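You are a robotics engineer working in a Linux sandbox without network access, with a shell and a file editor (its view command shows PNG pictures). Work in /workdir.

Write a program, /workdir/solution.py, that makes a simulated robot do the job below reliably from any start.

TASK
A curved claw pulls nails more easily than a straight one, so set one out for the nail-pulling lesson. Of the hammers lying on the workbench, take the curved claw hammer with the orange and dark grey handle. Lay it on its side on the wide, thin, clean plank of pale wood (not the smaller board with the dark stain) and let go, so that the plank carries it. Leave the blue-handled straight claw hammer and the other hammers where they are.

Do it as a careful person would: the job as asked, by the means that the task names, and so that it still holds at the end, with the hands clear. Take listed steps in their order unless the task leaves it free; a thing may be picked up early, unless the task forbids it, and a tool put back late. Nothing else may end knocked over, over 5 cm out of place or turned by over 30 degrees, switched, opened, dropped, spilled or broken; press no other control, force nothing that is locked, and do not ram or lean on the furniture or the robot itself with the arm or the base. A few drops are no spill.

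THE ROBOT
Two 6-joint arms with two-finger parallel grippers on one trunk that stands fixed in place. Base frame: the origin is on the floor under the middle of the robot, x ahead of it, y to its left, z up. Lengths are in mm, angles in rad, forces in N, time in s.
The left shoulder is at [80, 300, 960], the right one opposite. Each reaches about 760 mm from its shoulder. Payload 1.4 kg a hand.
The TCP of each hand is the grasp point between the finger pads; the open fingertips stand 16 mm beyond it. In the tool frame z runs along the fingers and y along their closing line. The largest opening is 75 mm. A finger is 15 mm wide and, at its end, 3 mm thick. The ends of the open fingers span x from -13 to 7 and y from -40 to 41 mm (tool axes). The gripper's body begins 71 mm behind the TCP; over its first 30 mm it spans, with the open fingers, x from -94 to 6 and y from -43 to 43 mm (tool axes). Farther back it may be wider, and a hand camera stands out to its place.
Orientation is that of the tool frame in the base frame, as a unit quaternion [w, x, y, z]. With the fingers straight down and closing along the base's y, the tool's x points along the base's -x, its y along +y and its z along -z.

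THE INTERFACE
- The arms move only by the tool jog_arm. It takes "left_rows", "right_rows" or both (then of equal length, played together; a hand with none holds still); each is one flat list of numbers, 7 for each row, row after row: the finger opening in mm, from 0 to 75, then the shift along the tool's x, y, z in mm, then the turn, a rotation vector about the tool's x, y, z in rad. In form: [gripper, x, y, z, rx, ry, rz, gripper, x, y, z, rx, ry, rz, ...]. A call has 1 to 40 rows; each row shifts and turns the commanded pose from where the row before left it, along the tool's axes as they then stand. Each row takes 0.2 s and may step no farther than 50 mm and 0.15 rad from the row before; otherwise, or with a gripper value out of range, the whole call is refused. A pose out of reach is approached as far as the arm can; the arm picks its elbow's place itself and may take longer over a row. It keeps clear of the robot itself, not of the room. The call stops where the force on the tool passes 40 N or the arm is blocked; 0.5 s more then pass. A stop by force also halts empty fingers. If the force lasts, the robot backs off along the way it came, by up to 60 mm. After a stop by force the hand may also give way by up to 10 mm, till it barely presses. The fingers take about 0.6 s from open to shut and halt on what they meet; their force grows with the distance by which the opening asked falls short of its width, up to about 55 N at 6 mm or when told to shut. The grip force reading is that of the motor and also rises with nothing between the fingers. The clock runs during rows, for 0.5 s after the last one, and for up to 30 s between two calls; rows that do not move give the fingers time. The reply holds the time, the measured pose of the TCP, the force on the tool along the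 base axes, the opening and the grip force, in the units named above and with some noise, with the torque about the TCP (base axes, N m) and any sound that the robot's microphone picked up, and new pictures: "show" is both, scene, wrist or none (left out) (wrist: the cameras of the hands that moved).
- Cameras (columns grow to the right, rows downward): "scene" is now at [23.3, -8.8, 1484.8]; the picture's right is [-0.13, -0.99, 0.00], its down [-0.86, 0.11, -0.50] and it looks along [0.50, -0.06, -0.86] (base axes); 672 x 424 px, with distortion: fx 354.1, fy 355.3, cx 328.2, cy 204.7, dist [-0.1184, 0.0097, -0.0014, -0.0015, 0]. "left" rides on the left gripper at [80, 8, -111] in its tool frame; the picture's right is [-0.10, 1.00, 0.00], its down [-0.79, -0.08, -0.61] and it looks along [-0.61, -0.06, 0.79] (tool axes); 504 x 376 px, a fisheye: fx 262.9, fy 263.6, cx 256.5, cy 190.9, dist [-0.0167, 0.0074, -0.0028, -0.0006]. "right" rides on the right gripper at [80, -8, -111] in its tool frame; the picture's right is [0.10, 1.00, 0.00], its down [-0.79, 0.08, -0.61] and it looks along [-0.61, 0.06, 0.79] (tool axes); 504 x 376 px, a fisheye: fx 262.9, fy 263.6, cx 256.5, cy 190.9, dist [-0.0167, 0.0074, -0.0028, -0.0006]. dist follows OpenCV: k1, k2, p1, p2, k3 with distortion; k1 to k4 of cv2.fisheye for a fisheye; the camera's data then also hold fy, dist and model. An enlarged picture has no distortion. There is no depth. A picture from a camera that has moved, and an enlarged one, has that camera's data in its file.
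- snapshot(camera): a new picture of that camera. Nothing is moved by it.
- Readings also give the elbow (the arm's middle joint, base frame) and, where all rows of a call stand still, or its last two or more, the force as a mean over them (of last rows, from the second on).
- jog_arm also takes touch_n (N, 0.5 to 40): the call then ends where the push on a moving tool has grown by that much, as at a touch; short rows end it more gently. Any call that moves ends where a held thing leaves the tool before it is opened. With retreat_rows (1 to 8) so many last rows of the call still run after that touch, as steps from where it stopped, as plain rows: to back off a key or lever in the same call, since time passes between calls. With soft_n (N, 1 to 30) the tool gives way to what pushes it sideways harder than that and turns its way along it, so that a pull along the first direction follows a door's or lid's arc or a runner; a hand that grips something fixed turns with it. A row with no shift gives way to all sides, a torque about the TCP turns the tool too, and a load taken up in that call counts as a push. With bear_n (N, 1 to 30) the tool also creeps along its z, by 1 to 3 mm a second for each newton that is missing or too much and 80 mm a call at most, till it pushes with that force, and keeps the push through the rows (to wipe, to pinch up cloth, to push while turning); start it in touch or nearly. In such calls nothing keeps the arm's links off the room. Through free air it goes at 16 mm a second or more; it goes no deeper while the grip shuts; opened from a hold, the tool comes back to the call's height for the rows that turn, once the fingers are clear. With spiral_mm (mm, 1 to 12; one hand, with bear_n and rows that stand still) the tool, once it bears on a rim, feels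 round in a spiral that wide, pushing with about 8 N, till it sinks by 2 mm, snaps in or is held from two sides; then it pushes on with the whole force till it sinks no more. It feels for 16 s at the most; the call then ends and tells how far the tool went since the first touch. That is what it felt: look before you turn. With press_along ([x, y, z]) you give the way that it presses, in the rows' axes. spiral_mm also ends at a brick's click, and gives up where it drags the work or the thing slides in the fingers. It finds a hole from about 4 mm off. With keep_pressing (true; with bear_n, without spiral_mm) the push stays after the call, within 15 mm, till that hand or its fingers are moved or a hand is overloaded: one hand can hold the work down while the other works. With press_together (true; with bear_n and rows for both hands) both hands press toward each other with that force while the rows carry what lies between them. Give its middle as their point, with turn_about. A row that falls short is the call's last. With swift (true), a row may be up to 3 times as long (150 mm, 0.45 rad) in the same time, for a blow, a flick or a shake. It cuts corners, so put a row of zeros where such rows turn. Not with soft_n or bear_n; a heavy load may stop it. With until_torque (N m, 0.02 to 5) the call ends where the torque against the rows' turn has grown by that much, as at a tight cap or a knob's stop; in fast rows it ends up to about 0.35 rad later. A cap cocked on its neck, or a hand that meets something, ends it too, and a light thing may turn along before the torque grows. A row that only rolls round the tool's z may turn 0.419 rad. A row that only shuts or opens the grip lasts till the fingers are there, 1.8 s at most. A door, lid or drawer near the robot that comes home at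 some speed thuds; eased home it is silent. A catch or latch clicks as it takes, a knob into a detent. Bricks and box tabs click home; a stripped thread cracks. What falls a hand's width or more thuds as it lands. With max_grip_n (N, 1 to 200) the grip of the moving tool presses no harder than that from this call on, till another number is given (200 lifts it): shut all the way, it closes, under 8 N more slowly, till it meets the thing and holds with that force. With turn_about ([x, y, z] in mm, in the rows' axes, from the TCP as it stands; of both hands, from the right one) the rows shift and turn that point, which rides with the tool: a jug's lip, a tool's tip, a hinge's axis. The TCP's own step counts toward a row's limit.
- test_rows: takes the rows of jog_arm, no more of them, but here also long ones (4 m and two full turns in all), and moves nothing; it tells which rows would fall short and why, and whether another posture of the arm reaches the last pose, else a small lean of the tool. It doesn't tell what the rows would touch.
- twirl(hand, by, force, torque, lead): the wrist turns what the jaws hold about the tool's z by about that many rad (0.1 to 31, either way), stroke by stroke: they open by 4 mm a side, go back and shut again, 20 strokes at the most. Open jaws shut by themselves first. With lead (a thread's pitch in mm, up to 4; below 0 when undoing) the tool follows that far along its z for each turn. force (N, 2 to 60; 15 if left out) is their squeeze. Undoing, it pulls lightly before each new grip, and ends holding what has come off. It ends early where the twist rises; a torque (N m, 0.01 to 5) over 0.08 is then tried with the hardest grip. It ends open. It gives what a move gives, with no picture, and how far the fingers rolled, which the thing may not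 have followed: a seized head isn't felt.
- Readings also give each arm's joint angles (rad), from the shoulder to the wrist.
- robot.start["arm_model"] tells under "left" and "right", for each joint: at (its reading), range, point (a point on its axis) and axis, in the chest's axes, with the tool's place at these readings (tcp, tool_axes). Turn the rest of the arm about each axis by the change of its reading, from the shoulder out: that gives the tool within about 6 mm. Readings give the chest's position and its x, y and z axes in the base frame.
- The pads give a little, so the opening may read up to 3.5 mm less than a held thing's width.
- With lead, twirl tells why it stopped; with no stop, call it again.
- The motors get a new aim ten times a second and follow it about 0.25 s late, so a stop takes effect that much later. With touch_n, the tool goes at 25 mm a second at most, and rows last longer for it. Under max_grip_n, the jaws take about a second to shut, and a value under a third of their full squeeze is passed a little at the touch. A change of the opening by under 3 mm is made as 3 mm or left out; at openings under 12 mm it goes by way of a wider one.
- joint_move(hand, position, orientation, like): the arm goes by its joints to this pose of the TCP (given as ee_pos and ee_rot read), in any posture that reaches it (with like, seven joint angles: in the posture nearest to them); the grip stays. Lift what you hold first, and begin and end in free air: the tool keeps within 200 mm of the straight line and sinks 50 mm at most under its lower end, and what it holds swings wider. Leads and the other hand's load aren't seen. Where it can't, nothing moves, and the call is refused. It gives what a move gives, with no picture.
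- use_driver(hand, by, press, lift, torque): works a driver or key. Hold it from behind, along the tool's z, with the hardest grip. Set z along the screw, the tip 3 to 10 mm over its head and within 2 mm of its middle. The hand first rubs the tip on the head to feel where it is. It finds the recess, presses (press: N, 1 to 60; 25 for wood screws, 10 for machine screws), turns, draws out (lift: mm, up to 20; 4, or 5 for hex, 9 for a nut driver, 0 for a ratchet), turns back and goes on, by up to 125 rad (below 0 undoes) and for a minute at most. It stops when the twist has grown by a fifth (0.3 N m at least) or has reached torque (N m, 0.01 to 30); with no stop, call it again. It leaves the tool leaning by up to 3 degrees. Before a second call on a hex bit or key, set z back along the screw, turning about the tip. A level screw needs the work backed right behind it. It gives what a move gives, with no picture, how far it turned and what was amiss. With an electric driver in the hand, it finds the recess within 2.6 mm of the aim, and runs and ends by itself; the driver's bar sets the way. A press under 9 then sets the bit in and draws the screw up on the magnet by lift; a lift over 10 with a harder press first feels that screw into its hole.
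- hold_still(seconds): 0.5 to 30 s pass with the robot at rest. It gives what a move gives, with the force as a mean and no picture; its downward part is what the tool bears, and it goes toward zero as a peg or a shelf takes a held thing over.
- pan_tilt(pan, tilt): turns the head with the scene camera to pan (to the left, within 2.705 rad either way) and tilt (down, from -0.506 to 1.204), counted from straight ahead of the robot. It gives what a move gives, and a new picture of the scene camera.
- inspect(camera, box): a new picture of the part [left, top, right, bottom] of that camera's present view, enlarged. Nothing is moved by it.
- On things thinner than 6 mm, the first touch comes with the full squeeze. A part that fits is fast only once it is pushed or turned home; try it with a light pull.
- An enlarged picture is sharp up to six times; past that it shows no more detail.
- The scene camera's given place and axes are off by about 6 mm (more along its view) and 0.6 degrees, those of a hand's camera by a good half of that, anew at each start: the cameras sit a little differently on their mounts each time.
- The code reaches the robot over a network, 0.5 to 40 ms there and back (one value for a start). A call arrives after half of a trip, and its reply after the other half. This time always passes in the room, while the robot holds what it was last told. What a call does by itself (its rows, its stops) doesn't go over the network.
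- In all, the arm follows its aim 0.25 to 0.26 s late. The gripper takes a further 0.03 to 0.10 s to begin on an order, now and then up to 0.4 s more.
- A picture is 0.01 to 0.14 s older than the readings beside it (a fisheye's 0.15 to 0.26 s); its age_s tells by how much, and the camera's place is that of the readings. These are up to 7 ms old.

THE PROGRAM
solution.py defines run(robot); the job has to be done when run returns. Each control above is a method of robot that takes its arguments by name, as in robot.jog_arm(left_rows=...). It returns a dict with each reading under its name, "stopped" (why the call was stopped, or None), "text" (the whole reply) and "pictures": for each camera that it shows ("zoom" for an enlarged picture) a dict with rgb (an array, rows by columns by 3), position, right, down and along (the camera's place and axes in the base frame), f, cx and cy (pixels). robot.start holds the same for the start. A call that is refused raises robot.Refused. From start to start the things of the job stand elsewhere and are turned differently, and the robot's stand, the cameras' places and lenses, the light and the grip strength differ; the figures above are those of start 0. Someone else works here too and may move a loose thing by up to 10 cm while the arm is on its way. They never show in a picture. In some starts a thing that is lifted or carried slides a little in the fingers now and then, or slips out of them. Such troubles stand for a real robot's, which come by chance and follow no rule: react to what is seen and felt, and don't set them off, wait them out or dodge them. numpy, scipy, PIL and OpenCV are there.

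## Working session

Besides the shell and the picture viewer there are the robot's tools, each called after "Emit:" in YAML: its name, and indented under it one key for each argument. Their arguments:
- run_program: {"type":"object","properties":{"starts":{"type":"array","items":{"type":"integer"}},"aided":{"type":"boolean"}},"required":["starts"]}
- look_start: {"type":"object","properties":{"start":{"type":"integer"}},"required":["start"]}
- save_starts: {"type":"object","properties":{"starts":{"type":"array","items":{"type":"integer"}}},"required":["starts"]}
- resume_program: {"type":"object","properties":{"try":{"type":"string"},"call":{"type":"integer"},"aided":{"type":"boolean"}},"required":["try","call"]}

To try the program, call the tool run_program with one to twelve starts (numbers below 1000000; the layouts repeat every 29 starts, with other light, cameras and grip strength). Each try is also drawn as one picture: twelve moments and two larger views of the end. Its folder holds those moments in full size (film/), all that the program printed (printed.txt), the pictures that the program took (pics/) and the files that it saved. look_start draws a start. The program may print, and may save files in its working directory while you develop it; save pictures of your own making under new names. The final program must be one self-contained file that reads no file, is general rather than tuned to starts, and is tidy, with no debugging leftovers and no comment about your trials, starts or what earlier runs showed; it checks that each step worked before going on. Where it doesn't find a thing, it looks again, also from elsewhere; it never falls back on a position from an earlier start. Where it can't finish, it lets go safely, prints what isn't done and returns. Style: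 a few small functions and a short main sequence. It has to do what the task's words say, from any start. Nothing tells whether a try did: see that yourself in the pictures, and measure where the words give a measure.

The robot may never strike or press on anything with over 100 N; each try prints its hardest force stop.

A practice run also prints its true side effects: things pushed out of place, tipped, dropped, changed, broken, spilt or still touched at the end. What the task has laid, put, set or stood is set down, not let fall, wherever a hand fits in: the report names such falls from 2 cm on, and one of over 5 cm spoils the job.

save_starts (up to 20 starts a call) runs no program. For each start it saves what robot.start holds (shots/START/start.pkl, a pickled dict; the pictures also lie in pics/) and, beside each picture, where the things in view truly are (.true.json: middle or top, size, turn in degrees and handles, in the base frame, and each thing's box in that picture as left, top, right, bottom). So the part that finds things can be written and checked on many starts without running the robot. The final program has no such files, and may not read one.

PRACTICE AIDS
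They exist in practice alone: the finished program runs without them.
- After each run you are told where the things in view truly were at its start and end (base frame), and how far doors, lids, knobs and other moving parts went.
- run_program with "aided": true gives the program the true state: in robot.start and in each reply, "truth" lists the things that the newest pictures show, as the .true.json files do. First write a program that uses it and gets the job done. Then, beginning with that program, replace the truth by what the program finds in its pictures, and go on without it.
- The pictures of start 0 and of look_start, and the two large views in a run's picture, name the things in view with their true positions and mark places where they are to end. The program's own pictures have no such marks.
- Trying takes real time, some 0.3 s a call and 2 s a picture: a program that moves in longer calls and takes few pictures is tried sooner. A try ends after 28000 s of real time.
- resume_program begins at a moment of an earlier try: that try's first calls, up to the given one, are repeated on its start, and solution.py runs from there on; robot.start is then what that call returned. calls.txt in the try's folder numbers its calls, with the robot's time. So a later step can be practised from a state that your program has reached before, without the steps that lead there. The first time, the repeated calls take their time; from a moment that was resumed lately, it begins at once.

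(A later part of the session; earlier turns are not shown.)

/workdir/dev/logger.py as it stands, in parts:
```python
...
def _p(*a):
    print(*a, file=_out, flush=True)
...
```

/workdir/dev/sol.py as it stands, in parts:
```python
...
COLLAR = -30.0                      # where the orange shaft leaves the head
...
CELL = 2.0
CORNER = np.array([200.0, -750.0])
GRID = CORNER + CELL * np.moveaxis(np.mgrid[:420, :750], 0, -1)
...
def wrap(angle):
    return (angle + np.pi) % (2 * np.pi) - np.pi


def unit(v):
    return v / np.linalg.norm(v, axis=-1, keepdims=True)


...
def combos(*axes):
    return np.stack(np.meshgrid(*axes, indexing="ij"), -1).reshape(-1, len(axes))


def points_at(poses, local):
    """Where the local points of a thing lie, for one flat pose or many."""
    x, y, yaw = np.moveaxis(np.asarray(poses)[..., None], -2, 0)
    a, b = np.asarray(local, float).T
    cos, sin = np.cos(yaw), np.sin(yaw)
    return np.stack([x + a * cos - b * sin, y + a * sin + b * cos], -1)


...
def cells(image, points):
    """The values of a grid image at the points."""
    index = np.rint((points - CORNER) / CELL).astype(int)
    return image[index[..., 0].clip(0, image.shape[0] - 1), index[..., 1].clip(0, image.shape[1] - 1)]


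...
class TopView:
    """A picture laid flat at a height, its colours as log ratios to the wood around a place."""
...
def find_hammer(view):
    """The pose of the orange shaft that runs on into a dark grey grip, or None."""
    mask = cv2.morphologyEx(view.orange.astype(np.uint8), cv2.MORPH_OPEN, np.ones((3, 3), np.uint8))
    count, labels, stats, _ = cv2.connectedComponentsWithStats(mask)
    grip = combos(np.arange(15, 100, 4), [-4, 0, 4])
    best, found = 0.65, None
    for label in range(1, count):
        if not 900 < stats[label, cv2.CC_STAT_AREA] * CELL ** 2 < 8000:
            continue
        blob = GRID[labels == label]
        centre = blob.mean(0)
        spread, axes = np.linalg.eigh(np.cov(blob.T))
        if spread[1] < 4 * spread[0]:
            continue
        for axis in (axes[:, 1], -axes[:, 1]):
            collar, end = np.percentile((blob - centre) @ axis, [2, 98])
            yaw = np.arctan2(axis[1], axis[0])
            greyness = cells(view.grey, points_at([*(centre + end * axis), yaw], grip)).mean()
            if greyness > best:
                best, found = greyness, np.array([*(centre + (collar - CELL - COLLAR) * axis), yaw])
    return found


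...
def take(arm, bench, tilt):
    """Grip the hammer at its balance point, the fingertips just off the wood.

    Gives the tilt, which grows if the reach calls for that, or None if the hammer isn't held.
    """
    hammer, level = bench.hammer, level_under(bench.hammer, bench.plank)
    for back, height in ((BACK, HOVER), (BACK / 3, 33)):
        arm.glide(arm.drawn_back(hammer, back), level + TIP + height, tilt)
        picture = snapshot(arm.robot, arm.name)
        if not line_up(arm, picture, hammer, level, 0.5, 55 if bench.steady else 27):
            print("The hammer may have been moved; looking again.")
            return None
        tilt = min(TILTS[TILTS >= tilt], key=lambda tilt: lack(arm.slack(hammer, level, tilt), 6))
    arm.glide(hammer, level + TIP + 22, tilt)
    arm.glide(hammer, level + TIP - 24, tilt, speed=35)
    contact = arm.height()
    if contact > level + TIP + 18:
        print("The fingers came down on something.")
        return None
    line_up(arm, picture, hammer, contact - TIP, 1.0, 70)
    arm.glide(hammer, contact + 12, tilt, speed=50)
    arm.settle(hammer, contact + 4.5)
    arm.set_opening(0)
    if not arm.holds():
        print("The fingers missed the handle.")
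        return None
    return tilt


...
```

```bash
cd /workdir; cat > dev/tl.py <<'E'
import sys,pickle,re; sys.path.insert(0,'dev')
from sol import *
np.set_printoptions(precision=1,suppress=True)
d='runs/'+sys.argv[1]
S=[(k,r) for k,r in pickle.load(open(d+'/snap.pkl','rb')) if k['camera']!='scene']
ims=[]
for k,r in S:
    p=r['pictures'][k['camera']]
    h=[x for x in r['truth'] if x['name'][:4]=='oran'][0]; y=np.radians(h['yaw']+90); H=np.array([*(np.array(h['centre'][:2])-86.5*np.array([np.cos(y),np.sin(y)])),y])
    v=TopView(p,904,H[:2],130); s=find_hammer(v)
    print(k,None if s is None else (s-H)*[1,1,57.3])
    c=np.rint((H[:2]-CORNER)/CELL).astype(int)
    m=np.dstack([v.orange*255,v.grey*160,v.seen*60]).astype(np.uint8)[max(c[0]-60,0):c[0]+128,c[1]-63:c[1]+63][::-1,::-1]
    ims.append(np.hstack([p['rgb'],cv2.resize(m,(252,376))]))
ims=[ims[int(i)] for i in sys.argv[2:]]
cv2.imwrite('dev/m.jpg',np.vstack(ims)[...,::-1])
E
python3 dev/tl.py 015_start59 2 3 5
```

```text
{'camera': 'right'} [-7.1 -6.6 -2.6]
{'camera': 'right'} [-8.4 -4.7 -1.7]
{'camera': 'left'} [ 19.3 -19.2  -0.3]
{'camera': 'left'} None
{'camera': 'left'} [ 19.7 -18.1  -0.1]
{'camera': 'left'} [ 21.9 -17.6   0.2]
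```

View /workdir/dev/m.jpg

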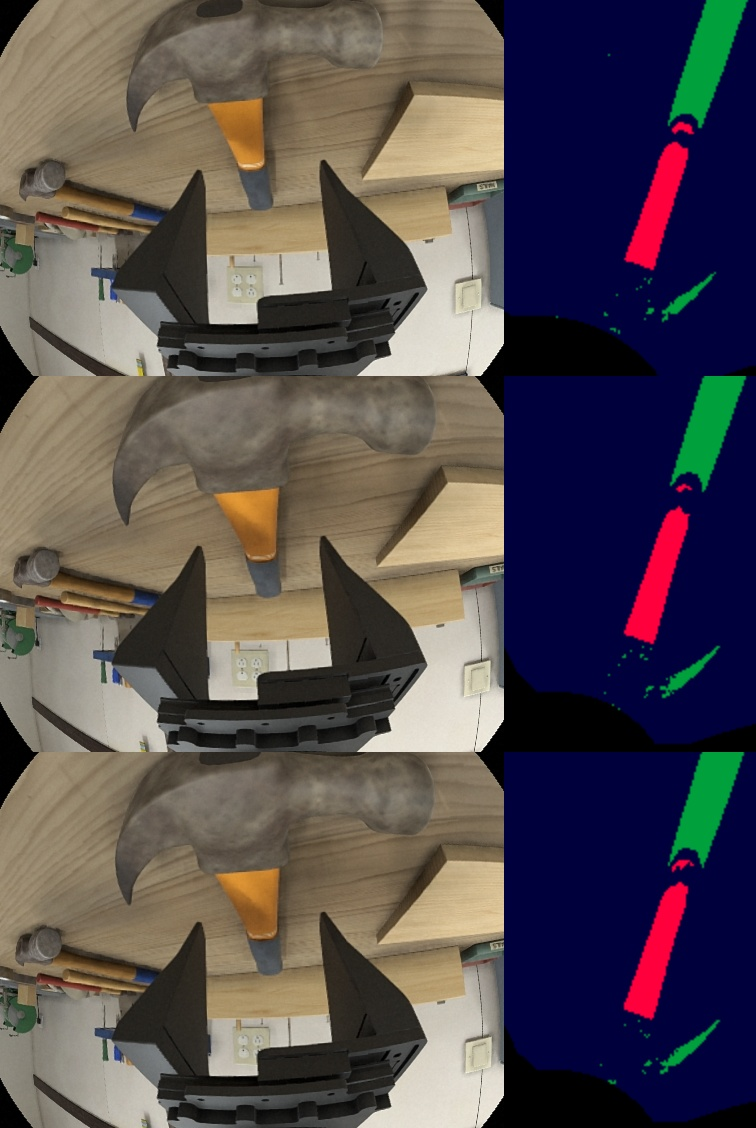

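```bash
cd /workdir; cat > dev/tg.py <<'E'
import sys,pickle,glob,json,os; sys.path.insert(0,'dev')
from sol import *
np.set_printoptions(precision=2,suppress=True,linewidth=200)
def cands(view,rng):
    mask = cv2.morphologyEx(view.orange.astype(np.uint8), cv2.MORPH_OPEN, np.ones((3, 3), np.uint8))
    count, labels, stats, _ = cv2.connectedComponentsWithStats(mask)
    grip = combos(np.arange(*rng, 4), [-4, 0, 4]); out=[]
    for label in range(1, count):
        A=stats[label, cv2.CC_STAT_AREA] * CELL ** 2
        if not 900 < A < 8000: continue
        blob = GRID[labels == label]; centre = blob.mean(0)
        spread, axes = np.linalg.eigh(np.cov(blob.T))
        if spread[1] < 4 * spread[0]: continue
        for axis in (axes[:, 1], -axes[:, 1]):
            collar, end = np.percentile((blob - centre) @ axis, [2, 98]); yaw = np.arctan2(axis[1], axis[0])
            out.append((cells(view.grey, points_at([*(centre + end * axis), yaw], grip)).mean(), np.array([*(centre + (collar - CELL - COLLAR) * axis), yaw]),A,spread[1]/spread[0]))
    return out
def H_of(tr):
    h=[x for x in tr if x['name'][:4]=='oran']
    if not h: return None,None
    h=h[0]; y=np.radians(h['yaw']+90); return np.array([*(np.array(h['centre'][:2])-86.5*np.array([np.cos(y),np.sin(y)])),y]),h['centre'][2]
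items=[]
res={}
def add(kind,name,p,H,z):
    v=TopView(p,z+10,H[:2],130) if kind=='hand' else TopView(p,900)
    for rng in ((15,100),(30,110),(35,125)):
        C=cands(v,rng); ok=[np.linalg.norm(c[1][:2]-H[:2])<55 and abs(wrap(c[1][2]-H[2]))<.3 for c in C]
        t=max([c for c,o in zip(C,ok) if o],key=lambda c:c[0],default=(0,0,0,0))
        res.setdefault((kind,rng),[]).append((t[0],max([c[0] for c,o in zip(C,ok) if not o],default=0),t[2],t[3],name))
for d in sorted(glob.glob('runs/01[1-9]_start*')):
    L=pickle.load(open(d+'/log.pkl','rb'))
    for n,w,l,r in L:
        H,z=H_of(r.get('truth',[]))
        if H is None: continue
        if n=='scene': add('head',d,r['pictures']['scene'],H,z)
        elif n in r['pictures'] and r[n+'_grip_width']>60: add('hand',d,r['pictures'][n],H,z)
    if os.path.exists(d+'/snap.pkl'):
        for k,r in pickle.load(open(d+'/snap.pkl','rb')):
            H,z=H_of(r.get('truth',[]))
            if k['camera']!='scene' and H is not None: add('hand',d,r['pictures'][k['camera']],H,z)
for k,v in res.items():
    a=np.array([x[:4] for x in v]); print(k,len(v),'true',np.sort(a[:,0])[:8],'false',np.sort(a[:,1])[-5:],'area',a[:,2].min(),a[:,2].max(),'elong',np.sort(a[:,3])[:3],v[a[:,0].argmin()][4])
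E
time python3 dev/tg.py
```

```text
('head', (15, 100)) 136 true [0.86 0.86 0.86 0.88 0.88 0.88 0.88 0.88] false [0.12 0.14 0.14 0.15 0.18] area 2160.0 3344.0 elong [7.27 7.31 7.4 ] runs/014_start30
('head', (30, 110)) 136 true [1. 1. 1. 1. 1. 1. 1. 1.] false [0.07 0.08 0.08 0.08 0.1 ] area 2160.0 3344.0 elong [7.27 7.31 7.4 ] runs/011_start1
('head', (35, 125)) 136 true [1. 1. 1. 1. 1. 1. 1. 1.] false [0.06 0.07 0.07 0.07 0.12] area 2160.0 3344.0 elong [7.27 7.31 7.4 ] runs/011_start1
('hand', (15, 100)) 175 true [0.   0.   0.64 0.67 0.68 0.68 0.7  0.71] false [0.2  0.23 0.26 0.62 0.76] area 0.0 3668.0 elong [ 0.    0.   10.69] runs/011_start10
('hand', (30, 110)) 175 true [0.   0.   0.8  0.82 0.83 0.85 0.85 0.85] false [0.2  0.2  0.23 0.77 0.83] area 0.0 3668.0 elong [ 0.    0.   10.69] runs/011_start10
('hand', (35, 125)) 175 true [0.   0.   0.87 0.9  0.91 0.91 0.93 0.94] false [0.17 0.2  0.23 0.74 0.86] area 0.0 3668.0 elong [ 0.    0.   10.69] runs/011_start10
real	0m17.698s
user	0m16.508s
sys	0m2.565s
```

```bash
cd /workdir; sed -i 's/grip = combos(np.arange(15, 100, 4), \[-4, 0, 4\])/grip = combos(np.arange(35, 125, 4), [-4, 0, 4])/; s/best, found = 0.65, None/best, found = 0.6, None/' dev/sol.py; grep -n "grip = combos\|best, found = 0" dev/sol.py; cat dev/tsee.py | head -30; python3 dev/tsee.py 0 80 | tail -12
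```

```text
141:    grip = combos(np.arange(35, 125, 4), [-4, 0, 4])
142:    best, found = 0.6, None
import sys, pickle, json, time; sys.path.insert(0,'dev')
from sol import *
np.set_printoptions(precision=1, suppress=True, linewidth=200)
ims=[]; E=[]
for i in range(int(sys.argv[1]),int(sys.argv[2])):
    s=pickle.load(open(f'shots/{i}/start.pkl','rb')); pic=s['pictures']['scene']
    t={x['name']:x for x in json.load(open(f'shots/{i}/pics/000_scene.true.json'))['things']}
    H=np.array(t['orange curved claw hammer']['centre'][:2]+[0.])-[86.5,0,0]; P=np.array(t['thin plank']['centre'][:2]+[np.radians(t['thin plank']['yaw'])])
    t0=time.time(); b=Bench(pic); dt=time.time()-t0
    v=TopView(pic,892); fit=plank_fit(v,b.plank,6)
    ep=b.plank-P; ep[2]=np.degrees(wrap(2*ep[2])/2)
    eh=None if b.hammer is None else (b.hammer-H)*[1,1,57.3]
    if eh is not None: E.append([*ep,*eh,*(ep-eh)[:2],fit])
    if not b.complete or fit<0.8 or abs(ep-eh).max()>9: print(i,b.complete,'plank',ep,round(fit,2),'hammer',eh,round(dt,1),s['chest position'])
    if b.complete:
        px=project(pic,np.dstack([GRID,np.full(GRID.shape[:2],892)])).astype(np.float32)
        im=cv2.remap(pic['rgb'],px,None,1)[...,::-1].copy()
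        im[(b.room>0)&(b.room<3.5)]=(0,0,255); im[(b.footing>0)&(b.footing<3.5)]=(0,255,0)
        ims.append(cv2.resize(im[::-1,::-1][40:,75:-75],None,fx=.55,fy=.55,interpolation=cv2.INTER_AREA))
E=np.array(E); np.set_printoptions(precision=2); print('mean',E.mean(0),'\nstd',E.std(0),'\nmax',abs(E).max(0))
ims=ims[:20]
cv2.imwrite('dev/m.jpg',np.vstack([np.hstack(ims[k:k+5]) for k in range(0,len(ims)-4,5)]))
1 True plank [-10.2   3.1   1.2] 1.0 hammer [-0.7  4.   1.5] 0.6 [0.1, 0.1, 960.0]
20 True plank [-7.  -3.   0.1] 0.99 hammer [3.5 0.5 1.3] 0.6 [-0.0, -0.1, 959.9]
47 True plank [10.   6.8  0.1] 1.0 hammer [19.5  0.7  0.4] 0.5 [-0.1, -0.0, 960.0]
mean [ 0.73  0.08  0.05  2.82  1.35  0.67 -2.09 -1.26  0.99] 
std [7.59 6.61 0.49 7.64 6.91 0.55 3.03 3.37 0.02] 
max [15.52 18.15  1.23 19.54 17.57  1.95 10.46  8.51  1.  ]
```

```bash
cd /workdir; cat > dev/hack.py <<'E'

# ---- development: feed false beliefs to exercise the recovery paths
_sv = survey; _n = [0]
def survey(robot, earlier):
    b = _sv(robot, earlier); _n[0] += 1
    rng = np.random.default_rng(int(b.plank[1] * 1000) % 997)
    a = rng.uniform(0, 6.28); way = np.array([np.cos(a), np.sin(a), 0])
    if _n[0] == 1:
        b.hammer = b.hammer + 45 * way; _p('HACK hammer', 45 * way)
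    if _n[0] == 2:
        b.hammer = b.hammer + [-20, 8, 0]
        way = unit(np.array([-abs(way[0]), way[1], 0]))
        b.plank = b.plank + 80 * way + [0, 0, 0.2]; _p('HACK plank', 80 * way)
    return b
E
cat dev/sol.py dev/logger.py dev/hack.py > solution.py; cp dev/sol.py dev/sol_v7.py
```

```text
(no output)
```

Emit:
run_program:
  starts: [32,36,43,46,50,57]
  aided: true

```text
start 32: the program ran to its end; ended at 96 s after 39 calls; force stops 0; side effects: none; picture: runs/016_start32/film.png
truly, at the start (base frame, mm): orange curved claw hammer middle [617.0, -131.0, 894.0], turned -90.0 degrees; thin plank middle [438.0, 149.0, 886.0], turned -125.0 degrees; blue straight claw hammer middle [606.0, -334.0, 895.0], turned -90.0 degrees; gripping tool drawer middle [579.0, 440.0, 746.0], slid to 0.0 (shut 0.0, open 360.0); tack tray middle [660.0, 450.0, 891.0], turned -90.0 degrees; measuring tool drawer middle [579.0, -60.0, 746.0], slid to 0.0 (shut 0.0, open 360.0); finishing tool drawer middle [579.0, -560.0, 746.0], slid to 0.0 (shut 0.0, open 360.0); bench scale tare button middle [594.0, 625.0, 899.0], slid to -0.0 (shut 0.0, open 2.0)
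truly, at the end (base frame, mm): orange curved claw hammer middle [474.0, 177.0, 905.0], turned -37.0 degrees; thin plank middle [438.0, 149.0, 886.0], turned -125.0 degrees; blue straight claw hammer middle [606.0, -334.0, 895.0], turned -90.0 degrees; oil dish middle [495.0, -765.0, 894.0], turned -90.0 degrees; bench scale tare button middle [594.0, 625.0, 899.0], slid to -0.0 (shut 0.0, open 2.0); sanding block middle [405.0, -860.0, 895.0], turned -78.0 degrees; gripping tool drawer middle [579.0, 440.0, 746.0], slid to 0.0 (shut 0.0, open 360.0)
truly, parts that move: gripping tool drawer slides from 0 (shut) to 360 (open) mm: 0 at the start, 0 to 0 on the way, 0 at the end; measuring tool drawer slides from 0 (shut) to 360 (open) mm: 0 at the start, 0 to 0 on the way, 0 at the end; finishing tool drawer slides from 0 (shut) to 360 (open) mm: 0 at the start, 0 to 0 on the way, 0 at the end; bench scale tare button slides from 0 (shut) to 2 (open) mm: -0 at the start, -0 to -0 on the way, -0 at the end
The hammer may have been moved; looking again.
The hammer may have been moved; looking again.
Done: the hammer lies on the plank.

start 36: the program ran to its end; ended at 78 s after 33 calls; force stops 0; side effects: none; picture: runs/016_start36/film.png
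truly, at the start (base frame, mm): orange curved claw hammer middle [617.0, -231.0, 894.0], turned -90.0 degrees; thin plank middle [464.0, 104.0, 886.0], turned 48.0 degrees; blue straight claw hammer middle [606.0, -434.0, 895.0], turned -90.0 degrees; gripping tool drawer middle [579.0, 340.0, 746.0], slid to 0.0 (shut 0.0, open 360.0); measuring tool drawer middle [579.0, -160.0, 746.0], slid to 0.0 (shut 0.0, open 360.0); tack tray middle [660.0, 350.0, 891.0], turned -90.0 degrees; bench scale tare button middle [594.0, 525.0, 899.0], slid to -0.0 (shut 0.0, open 2.0)
truly, at the end (base frame, mm): orange curved claw hammer middle [451.0, 169.0, 905.0], turned -31.0 degrees; thin plank middle [464.0, 104.0, 886.0], turned 48.0 degrees; blue straight claw hammer middle [606.0, -434.0, 895.0], turned -90.0 degrees; bench scale tare button middle [594.0, 525.0, 899.0], slid to -0.0 (shut 0.0, open 2.0)
truly, parts that move: gripping tool drawer slides from 0 (shut) to 360 (open) mm: 0 at the start, 0 to 0 on the way, 0 at the end; measuring tool drawer slides from 0 (shut) to 360 (open) mm: 0 at the start, 0 to 0 on the way, 0 at the end; bench scale tare button slides from 0 (shut) to 2 (open) mm: -0 at the start, -0 to -0 on the way, -0 at the end
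The hammer may have been moved; looking again.
Done: the hammer lies on the plank.

start 43: the program ran to its end; ended at 89 s after 38 calls; force stops 0; side effects: none; picture: runs/016_start43/film.png
truly, at the start (base frame, mm): orange curved claw hammer middle [617.0, -181.0, 894.0], turned -90.0 degrees; thin plank middle [487.0, 97.0, 886.0], turned -166.0 degrees; blue straight claw hammer middle [606.0, -384.0, 895.0], turned -90.0 degrees; gripping tool drawer middle [579.0, 390.0, 746.0], slid to 0.0 (shut 0.0, open 360.0); measuring tool drawer middle [579.0, -110.0, 746.0], slid to 0.0 (shut 0.0, open 360.0); tack tray middle [660.0, 400.0, 891.0], turned -90.0 degrees; bench scale tare button middle [594.0, 575.0, 899.0], slid to -0.0 (shut 0.0, open 2.0); finishing tool drawer middle [579.0, -610.0, 746.0], slid to 0.0 (shut 0.0, open 360.0)
truly, at the end (base frame, mm): orange curved claw hammer middle [531.0, 94.0, 905.0], turned -77.0 degrees; thin plank middle [487.0, 97.0, 886.0], turned -166.0 degrees; blue straight claw hammer middle [606.0, -384.0, 895.0], turned -90.0 degrees; bench scale tare button middle [594.0, 575.0, 899.0], slid to -0.0 (shut 0.0, open 2.0); gripping tool drawer middle [579.0, 390.0, 746.0], slid to 0.0 (shut 0.0, open 360.0)
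truly, parts that move: gripping tool drawer slides from 0 (shut) to 360 (open) mm: 0 at the start, 0 to 0 on the way, 0 at the end; measuring tool drawer slides from 0 (shut) to 360 (open) mm: 0 at the start, 0 to 0 on the way, 0 at the end; bench scale tare button slides from 0 (shut) to 2 (open) mm: -0 at the start, -0 to -0 on the way, -0 at the end; finishing tool drawer slides from 0 (shut) to 360 (open) mm: 0 at the start, 0 to 0 on the way, 0 at the end
The hammer may have been moved; looking again.
The hammer may have been moved; looking again.
Done: the hammer lies on the plank.

start 46: the program ran to its end; ended at 109 s after 42 calls; force stops 0; side effects: none; picture: runs/016_start46/film.png
truly, at the start (base frame, mm): orange curved claw hammer middle [667.0, -181.0, 894.0], turned -90.0 degrees; thin plank middle [537.0, 52.0, 886.0], turned 92.0 degrees; blue straight claw hammer middle [656.0, -384.0, 895.0], turned -90.0 degrees; gripping tool drawer middle [629.0, 390.0, 746.0], slid to 0.0 (shut 0.0, open 360.0); measuring tool drawer middle [629.0, -110.0, 746.0], slid to 0.0 (shut 0.0, open 360.0); tack tray middle [710.0, 400.0, 891.0], turned -90.0 degrees; bench scale tare button middle [644.0, 575.0, 899.0], slid to -0.0 (shut 0.0, open 2.0)
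truly, at the end (base frame, mm): orange curved claw hammer middle [540.0, 90.0, 905.0], turned -10.0 degrees; thin plank middle [537.0, 52.0, 886.0], turned 92.0 degrees; blue straight claw hammer middle [656.0, -384.0, 895.0], turned -90.0 degrees; bench scale tare button middle [644.0, 575.0, 899.0], slid to -0.0 (shut 0.0, open 2.0)
truly, parts that move: gripping tool drawer slides from 0 (shut) to 360 (open) mm: 0 at the start, 0 to 0 on the way, 0 at the end; measuring tool drawer slides from 0 (shut) to 360 (open) mm: 0 at the start, 0 to 0 on the way, 0 at the end; bench scale tare button slides from 0 (shut) to 2 (open) mm: -0 at the start, -0 to -0 on the way, -0 at the end; finishing tool drawer slides from 0 (shut) to 360 (open) mm: 0 at the start, 0 to 0 on the way, 0 at the end
The hammer may have been moved; looking again.
The hammer may have been moved; looking again.
The hammer may have been moved; looking again.
Done: the hammer lies on the plank.

start 50: the program ran to its end; ended at 91 s after 38 calls; force stops 0; side effects: none; picture: runs/016_start50/film.png
truly, at the start (base frame, mm): orange curved claw hammer middle [617.0, -131.0, 894.0], turned -90.0 degrees; thin plank middle [498.0, 129.0, 886.0], turned -166.0 degrees; blue straight claw hammer middle [606.0, -334.0, 895.0], turned -90.0 degrees; gripping tool drawer middle [579.0, 440.0, 746.0], slid to 0.0 (shut 0.0, open 360.0); tack tray middle [660.0, 450.0, 891.0], turned -90.0 degrees; measuring tool drawer middle [579.0, -60.0, 746.0], slid to 0.0 (shut 0.0, open 360.0); finishing tool drawer middle [579.0, -560.0, 746.0], slid to 0.0 (shut 0.0, open 360.0); bench scale tare button middle [594.0, 625.0, 899.0], slid to -0.0 (shut 0.0, open 2.0)
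truly, at the end (base frame, mm): orange curved claw hammer middle [542.0, 125.0, 905.0], turned -76.0 degrees; thin plank middle [498.0, 129.0, 886.0], turned -166.0 degrees; blue straight claw hammer middle [606.0, -334.0, 895.0], turned -90.0 degrees; bench scale tare button middle [594.0, 625.0, 899.0], slid to -0.0 (shut 0.0, open 2.0); oil dish middle [495.0, -765.0, 894.0], turned -90.0 degrees; sanding block middle [405.0, -860.0, 895.0], turned -78.0 degrees; gripping tool drawer middle [579.0, 440.0, 746.0], slid to 0.0 (shut 0.0, open 360.0); finishing tool drawer middle [579.0, -560.0, 746.0], slid to 0.0 (shut 0.0, open 360.0)
truly, parts that move: gripping tool drawer slides from 0 (shut) to 360 (open) mm: 0 at the start, 0 to 0 on the way, 0 at the end; measuring tool drawer slides from 0 (shut) to 360 (open) mm: 0 at the start, 0 to 0 on the way, 0 at the end; finishing tool drawer slides from 0 (shut) to 360 (open) mm: 0 at the start, 0 to 0 on the way, 0 at the end; bench scale tare button slides from 0 (shut) to 2 (open) mm: -0 at the start, -0 to -0 on the way, -0 at the end
The hammer may have been moved; looking again.
The hammer may have been moved; looking again.
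Done: the hammer lies on the plank.

start 57: the program ran to its end; ended at 127 s after 57 calls; force stops 0; side effects: none; picture: runs/016_start57/film.png
truly, at the start (base frame, mm): orange curved claw hammer middle [617.0, -131.0, 894.0], turned -90.0 degrees; thin plank middle [525.0, 149.0, 886.0], turned -154.0 degrees; blue straight claw hammer middle [606.0, -334.0, 895.0], turned -90.0 degrees; gripping tool drawer middle [579.0, 440.0, 746.0], slid to 0.0 (shut 0.0, open 360.0); tack tray middle [660.0, 450.0, 891.0], turned -90.0 degrees; measuring tool drawer middle [579.0, -60.0, 746.0], slid to 0.0 (shut 0.0, open 360.0); finishing tool drawer middle [579.0, -560.0, 746.0], slid to 0.0 (shut 0.0, open 360.0); bench scale tare button middle [594.0, 625.0, 899.0], slid to -0.0 (shut 0.0, open 2.0)
truly, at the end (base frame, mm): orange curved claw hammer middle [559.0, 178.0, 905.0], turned -65.0 degrees; thin plank middle [525.0, 149.0, 886.0], turned -154.0 degrees; blue straight claw hammer middle [606.0, -334.0, 895.0], turned -90.0 degrees; oil dish middle [495.0, -765.0, 894.0], turned -90.0 degrees; bench scale tare button middle [594.0, 625.0, 899.0], slid to -0.0 (shut 0.0, open 2.0); sanding block middle [405.0, -860.0, 895.0], turned -78.0 degrees; gripping tool drawer middle [579.0, 440.0, 746.0], slid to 0.0 (shut 0.0, open 360.0)
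truly, parts that move: gripping tool drawer slides from 0 (shut) to 360 (open) mm: 0 at the start, 0 to 0 on the way, 0 at the end; measuring tool drawer slides from 0 (shut) to 360 (open) mm: 0 at the start, 0 to 0 on the way, 0 at the end; finishing tool drawer slides from 0 (shut) to 360 (open) mm: 0 at the start, 0 to 0 on the way, 0 at the end; bench scale tare button slides from 0 (shut) to 2 (open) mm: -0 at the start, -0 to -0 on the way, -0 at the end
The hammer may have been moved; looking again.
The plank has been moved.
Done: the hammer lies on the plank.
```

```bash
cd /workdir; python3 dev/ev.py 016; for s in 36 46 57; do echo == $s; grep -h "HACK\|line_up\|survey\|plan \|find_plank" runs/016_start$s/log.txt | cut -c1-150; done
```

```text
016_start32 true [20. 77.] z905 t89 | seen [19.8 77.4] gap 74 | plan [20. 80.] gap 79 | r27.2 zmax 933 tilt 88..90 96s LOOKFAIL
016_start36 true [-2. 37.] z905 t89 | seen [ 0.9 36.2] gap 58 | plan [20. 80.] gap 75 | r27.4 zmax 926 tilt 87..90 78s LOOKFAIL
016_start43 true [18. 76.] z905 t89 | seen [16.8 76.9] gap 88 | plan [20. 85.] gap 101 | r27.3 zmax 933 tilt 89..90 89s LOOKFAIL
016_start46 true [ 7. 86.] z905 t89 | seen [ 7.3 89. ] gap 113 | plan [16.6 80.1] gap 103 | r27.6 zmax 952 tilt 89..94 109s LOOKFAIL
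016_start50 true [15. 75.] z905 t89 | seen [15.4 75.5] gap 93 | plan [20. 80.] gap 95 | r26.7 zmax 936 tilt 89..90 91s LOOKFAIL
016_start57 true [17. 79.] z905 t89 | seen [17.6 78.1] gap 83 | plan [20. 80.] gap 91 | r27.0 l27.4 zmax 930 tilt 88..90 127s LOOKFAIL
== 36
    find_plank [464.   96.9  48.6] fit 1.00
    survey hammer [ 534.1 -233.6    0.7] plank [464.   96.9  48.6] margins [-206.7 -245.1] gap 22
HACK hammer [-38.9 -22.6   0. ]
    plan right 24 [434.2  63.1  48.6] margins [20. 90.] gap 19
    line_up False [0. 0. 0.] level 880.0
    find_plank [464.   96.4  48.4] fit 1.00
    survey hammer [ 534.  -233.5    0.5] plank [464.   96.4  48.4] margins [-206.6 -245.1] gap 21
HACK plank [-63.8  48.3   0. ]
    plan right 24 [386.3 100.7  59.9] margins [20. 80.] gap 75
    line_up True [ 9.9 -2.  -1.1] level 880.0
    line_up True [ 8.9 -5.2 -1.1] level 880.0
    line_up True [13.8 -5.5 -1.1] level 883.6
    plan right 24 [386.3 100.7  59.9] margins [20. 80.] gap 75
    find_plank [463.2  93.7  47.1] fit 0.39
    find_plank [463.   97.5  48.1] fit 0.89
    survey hammer [407.6  88.1  60.8] plank [463.   97.5  48.1] margins [ 0.9 36.2] gap 58
== 46
    find_plank [524.4  44.6  91.8] fit 1.00
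    survey hammer [ 569.8 -184.     1. ] plank [524.4  44.6  91.8] margins [-149.6  -91.1] gap 22
HACK hammer [-23.9 -38.1   0. ]
    plan right 41 [515.8  -0.7  91.8] margins [20. 80.] gap 140
    line_up False [0. 0. 0.] level 880.0
    find_plank [524.   44.   91.8] fit 1.00
    survey hammer [ 569.8 -184.1    1.2] plank [524.   44.   91.8] margins [-149.2  -90.3] gap 21
HACK plank [-50.   62.4   0. ]
    plan right 41 [478.3  66.4  93.3] margins [16.6 80.1] gap 163
    line_up False [0. 0. 0.] level 880.0
    find_plank [524.4  44.6  91.8] fit 1.00
    survey hammer [ 569.6 -184.1    1.3] plank [524.4  44.6  91.8] margins [-149.9  -90.7] gap 20
    plan right 41 [515.8  -0.7  91.8] margins [20. 80.] gap 140
    line_up False [0. 0. 0.] level 880.0
    find_plank [524.4  44.6  91.8] fit 1.00
    survey hammer [ 569.7 -184.2    1.4] plank [524.4  44.6  91.8] margins [-149.9  -90.7] gap 20
    plan right 41 [515.8  -0.7  91.8] margins [20. 80.] gap 140
    line_up True [14.  11.3  1. ] level 880.0
    line_up True [12.2 11.4  1.3] level 880.0
    line_up True [5.8 9.6 1.1] level 889.4
    plan right 41 [520.7   4.5  81.8] margins [16.6 80.1] gap 103
    find_plank [454.9 115.3  89.9] fit 0.34
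    find_plank [524.5  46.   92.1] fit 0.89
    survey hammer [511.4  -3.3  81.4] plank [524.5  46.   92.1] margins [ 7.3 89. ] gap 113
== 57
    find_plank [528.2 148.9  26.3] fit 1.00
    survey hammer [ 535.8 -132.4    0.8] plank [528.2 148.9  26.3] margins [-211.1 -202.6] gap 21
HACK hammer [-35.2 -28.    0. ]
    plan right 41 [487.9 129.   26.3] margins [20. 90.] gap 85
    line_up False [0. 0. 0.] level 880.0
    find_plank [528.3 149.1  26.1] fit 1.00
    survey hammer [ 535.9 -132.4    0.7] plank [528.3 149.1  26.1] margins [-211.8 -203. ] gap 21
HACK plank [-47.  -64.7   0. ]
    plan right 24 [439.5  64.8  37.6] margins [20. 80.] gap 153
    line_up True [  4.8 -13.1  -2.2] level 880.0
    line_up True [  5.9 -15.2  -2.7] level 880.0
    line_up True [ 17.8 -15.   -2.7] level 874.9
    plan right 24 [439.5  64.8  37.6] margins [20. 80.] gap 153
    find_plank [527.9 150.   26.1] fit 0.60
    plan right 24 [430. -75.   0.] margins [-138.6 -106.7] gap 111
    find_plank [528.2 149.3  26. ] fit 1.00
    find_plank [528.2 148.9  26.3] fit 1.00
    survey hammer [445.9 -82.4   0.7] plank [528.2 148.9  26.3] margins [-127.7 -118. ] gap 93
    plan left 36 [483.5 138.   26.3] margins [20. 80.] gap 91
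    line_up True [-1.3 -1.6 -4.1] level 880.0
    line_up True [-0.2 -0.4 -3.3] level 880.0
    line_up True [-6.1  0.5 -2.8] level 883.9
    plan left 36 [483.5 138.   26.3] margins [20. 80.] gap 91
    find_plank [527.2 148.3  25.7] fit 0.65
    find_plank [527.8 148.4  25.9] fit 0.95
    survey hammer [486.4 142.   25.6] plank [527.8 148.4  25.9] margins [17.6 78.1] gap 83
```

```bash
cd /workdir; python3 - <<'E'
import glob,re,numpy as np
np.set_printoptions(precision=0,suppress=True,linewidth=200)
rows=[]
for d in sorted(glob.glob('runs/01[1-9]_start*')):
    prev=None;tilt=None
    for l in open(d+'/log.txt'):
        m=re.match(r'\s*[\d.]+ ([lr]) to \[.*?\] \[\s*\S+\s+(\S+)',l)
        if m: arm,tilt=m[1],float(m[2])
        m=re.search(r'line_up True.*level ([\d.]+)',l)
        if m:
            v=float(m[1])
            if v in (880.0,892.0): prev=v
            else: rows.append((round(tilt),v-prev,arm=='l'))
R=np.array(rows)
for t in np.unique(R[:,0]): print(t,np.sort(R[R[:,0]==t,1]))
E
```

```text
12.0 [-3. -2.  1.  1.]
18.0 [-4. -4. -4. -4. -4. -2. -2. -0.  0.  2.  2.  2.  3. 11.]
24.0 [-6. -5. -3. -3. -0.  0.  2.  2.  2.  3.  4.  4.  4.  4.  4.  4.  4.  4. 12. 13.]
30.0 [-7. -7. -6. -6. -6. -2. -2. -2. -1.  0.  0.  1.  1.  1.  1.  2.  3.  3.  6.  8.]
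36.0 [-8. -8. -8.  0.  3.  3.  4.  9. 12.]
41.0 [-10. -10.  -3.  -3.  -2.  -2.  -2.   1.   2.   4.   8.   9.  10.  10.  10.  10.  10.  10.  10.  11.  11.  11.  11.]
```

```bash
cd /workdir; sed -i 's/if contact > level + TIP + 18:/if contact > level + TIP + 22:/' dev/sol.py; python3 - <<'E'
import ast,re,collections
s=open('dev/sol.py').read(); t=ast.parse(s)
defs=[n.name for n in ast.walk(t) if isinstance(n,(ast.FunctionDef,ast.ClassDef))]+[x.id for n in t.body if isinstance(n,ast.Assign) for tt in n.targets for x in ast.walk(tt) if isinstance(x,ast.Name)]
print([d for d in defs if len(re.findall(r'\b'+d+r'\b',s))<2], len(s.split('\n')), max(map(len,s.split('\n'))))
print(sorted(((n.end_lineno-n.lineno+1,n.name) for n in ast.walk(t) if isinstance(n,ast.FunctionDef)),reverse=True)[:8])
E
sed -n 1,60p dev/sol.py
```

```text
['run'] 636 107
[(27, 'take'), (26, 'plan'), (21, 'find_hammer'), (21, 'carry'), (20, '__init__'), (19, 'run'), (16, 'project'), (16, 'play')]
"""Lay the claw hammer with the orange and grey handle on its side on the pale plank.

Lengths are in mm, angles in rad. A flat pose is (x, y, yaw) in the base frame. The hammer's
pose is that of its balance point, with the yaw pointing from the head along the handle.
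A hand's pose is (x, y, z, yaw, tilt, lean): the fingers tilt from straight down toward the yaw,
and lean sideways from there.
"""
import re

import cv2
import numpy as np
from scipy.spatial.transform import Rotation

BENCH = 880.0
PLANK_HALF = np.array([140.0, 90.0])
PLANK_THICK = 12.0

# The hammer, in its own frame.
COLLAR = -30.0                      # where the orange shaft leaves the head
HEAD = np.array([[-75, -55], [-75, 55], [-20, -60], [-20, 60]], float)
MIDDLE = np.array([[86.0, 0.0]])
SPINE = np.array([[a, 0.0] for a in range(-78, 253, 5)])
BODY_RADIUS = 17.0                  # circles of this radius about BODY cover the hammer
BODY = np.array([[a, 0] for a in range(-42, 240, 20)] + [[-63, b] for b in range(-45, 46, 15)]
                + [[-30, -48], [-30, 48]], float)
WEIGHT = 6.9                        # N

# The arms.
UP = np.array([0.0, 0.0, 1.0])
UPPER_ARM, FOREARM, STRETCH = 264.0, 252.2, 511.0
STIFFNESS = (80e3, 80e3, 10e3, 10e3)    # N mm / rad: shoulder, elbow, wrist pitch, wrist yaw
TILTS = np.radians([12, 18, 24, 30, 36, 41])    # more would bring the hand camera to the bench
LEANS = np.array([0.0, -0.17, 0.17])            # a sideways lean adds reach when setting down
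TIP = 17.0                          # height of the TCP when the fingertips touch
CARRY, HOVER = 40.0, 52.0           # heights of the laden and of the empty hand on their way
BACK = 24.0                         # a raised hand keeps this much nearer to its base, for reach
OPEN = 66.0
MAX_MOVES = 10
REGRASP = 30.0                      # a change of hands weighs as much as this overhang

# The grid on which pictures are laid flat.
CELL = 2.0
CORNER = np.array([200.0, -750.0])
GRID = CORNER + CELL * np.moveaxis(np.mgrid[:420, :750], 0, -1)
HEAD_AIMS = ((0.0, 0.85), (-0.35, 0.9), (0.35, 0.9), (0.0, 1.05), (0.0, 0.7))


# ---------------------------------------------------------------- plane geometry

def wrap(angle):
    return (angle + np.pi) % (2 * np.pi) - np.pi


def unit(v):
    return v / np.linalg.norm(v, axis=-1, keepdims=True)


def lack(value, wanted):
    return np.maximum(wanted - value, 0)
```

```bash
cd /workdir; cp dev/sol.py dev/sol_v8.py; cp dev/sol.py solution.py; ls runs/016_start57
```

```text
calls.txt
film
film.png
log.pkl
log.txt
pics
printed.txt
snap.pkl
solution.py
```

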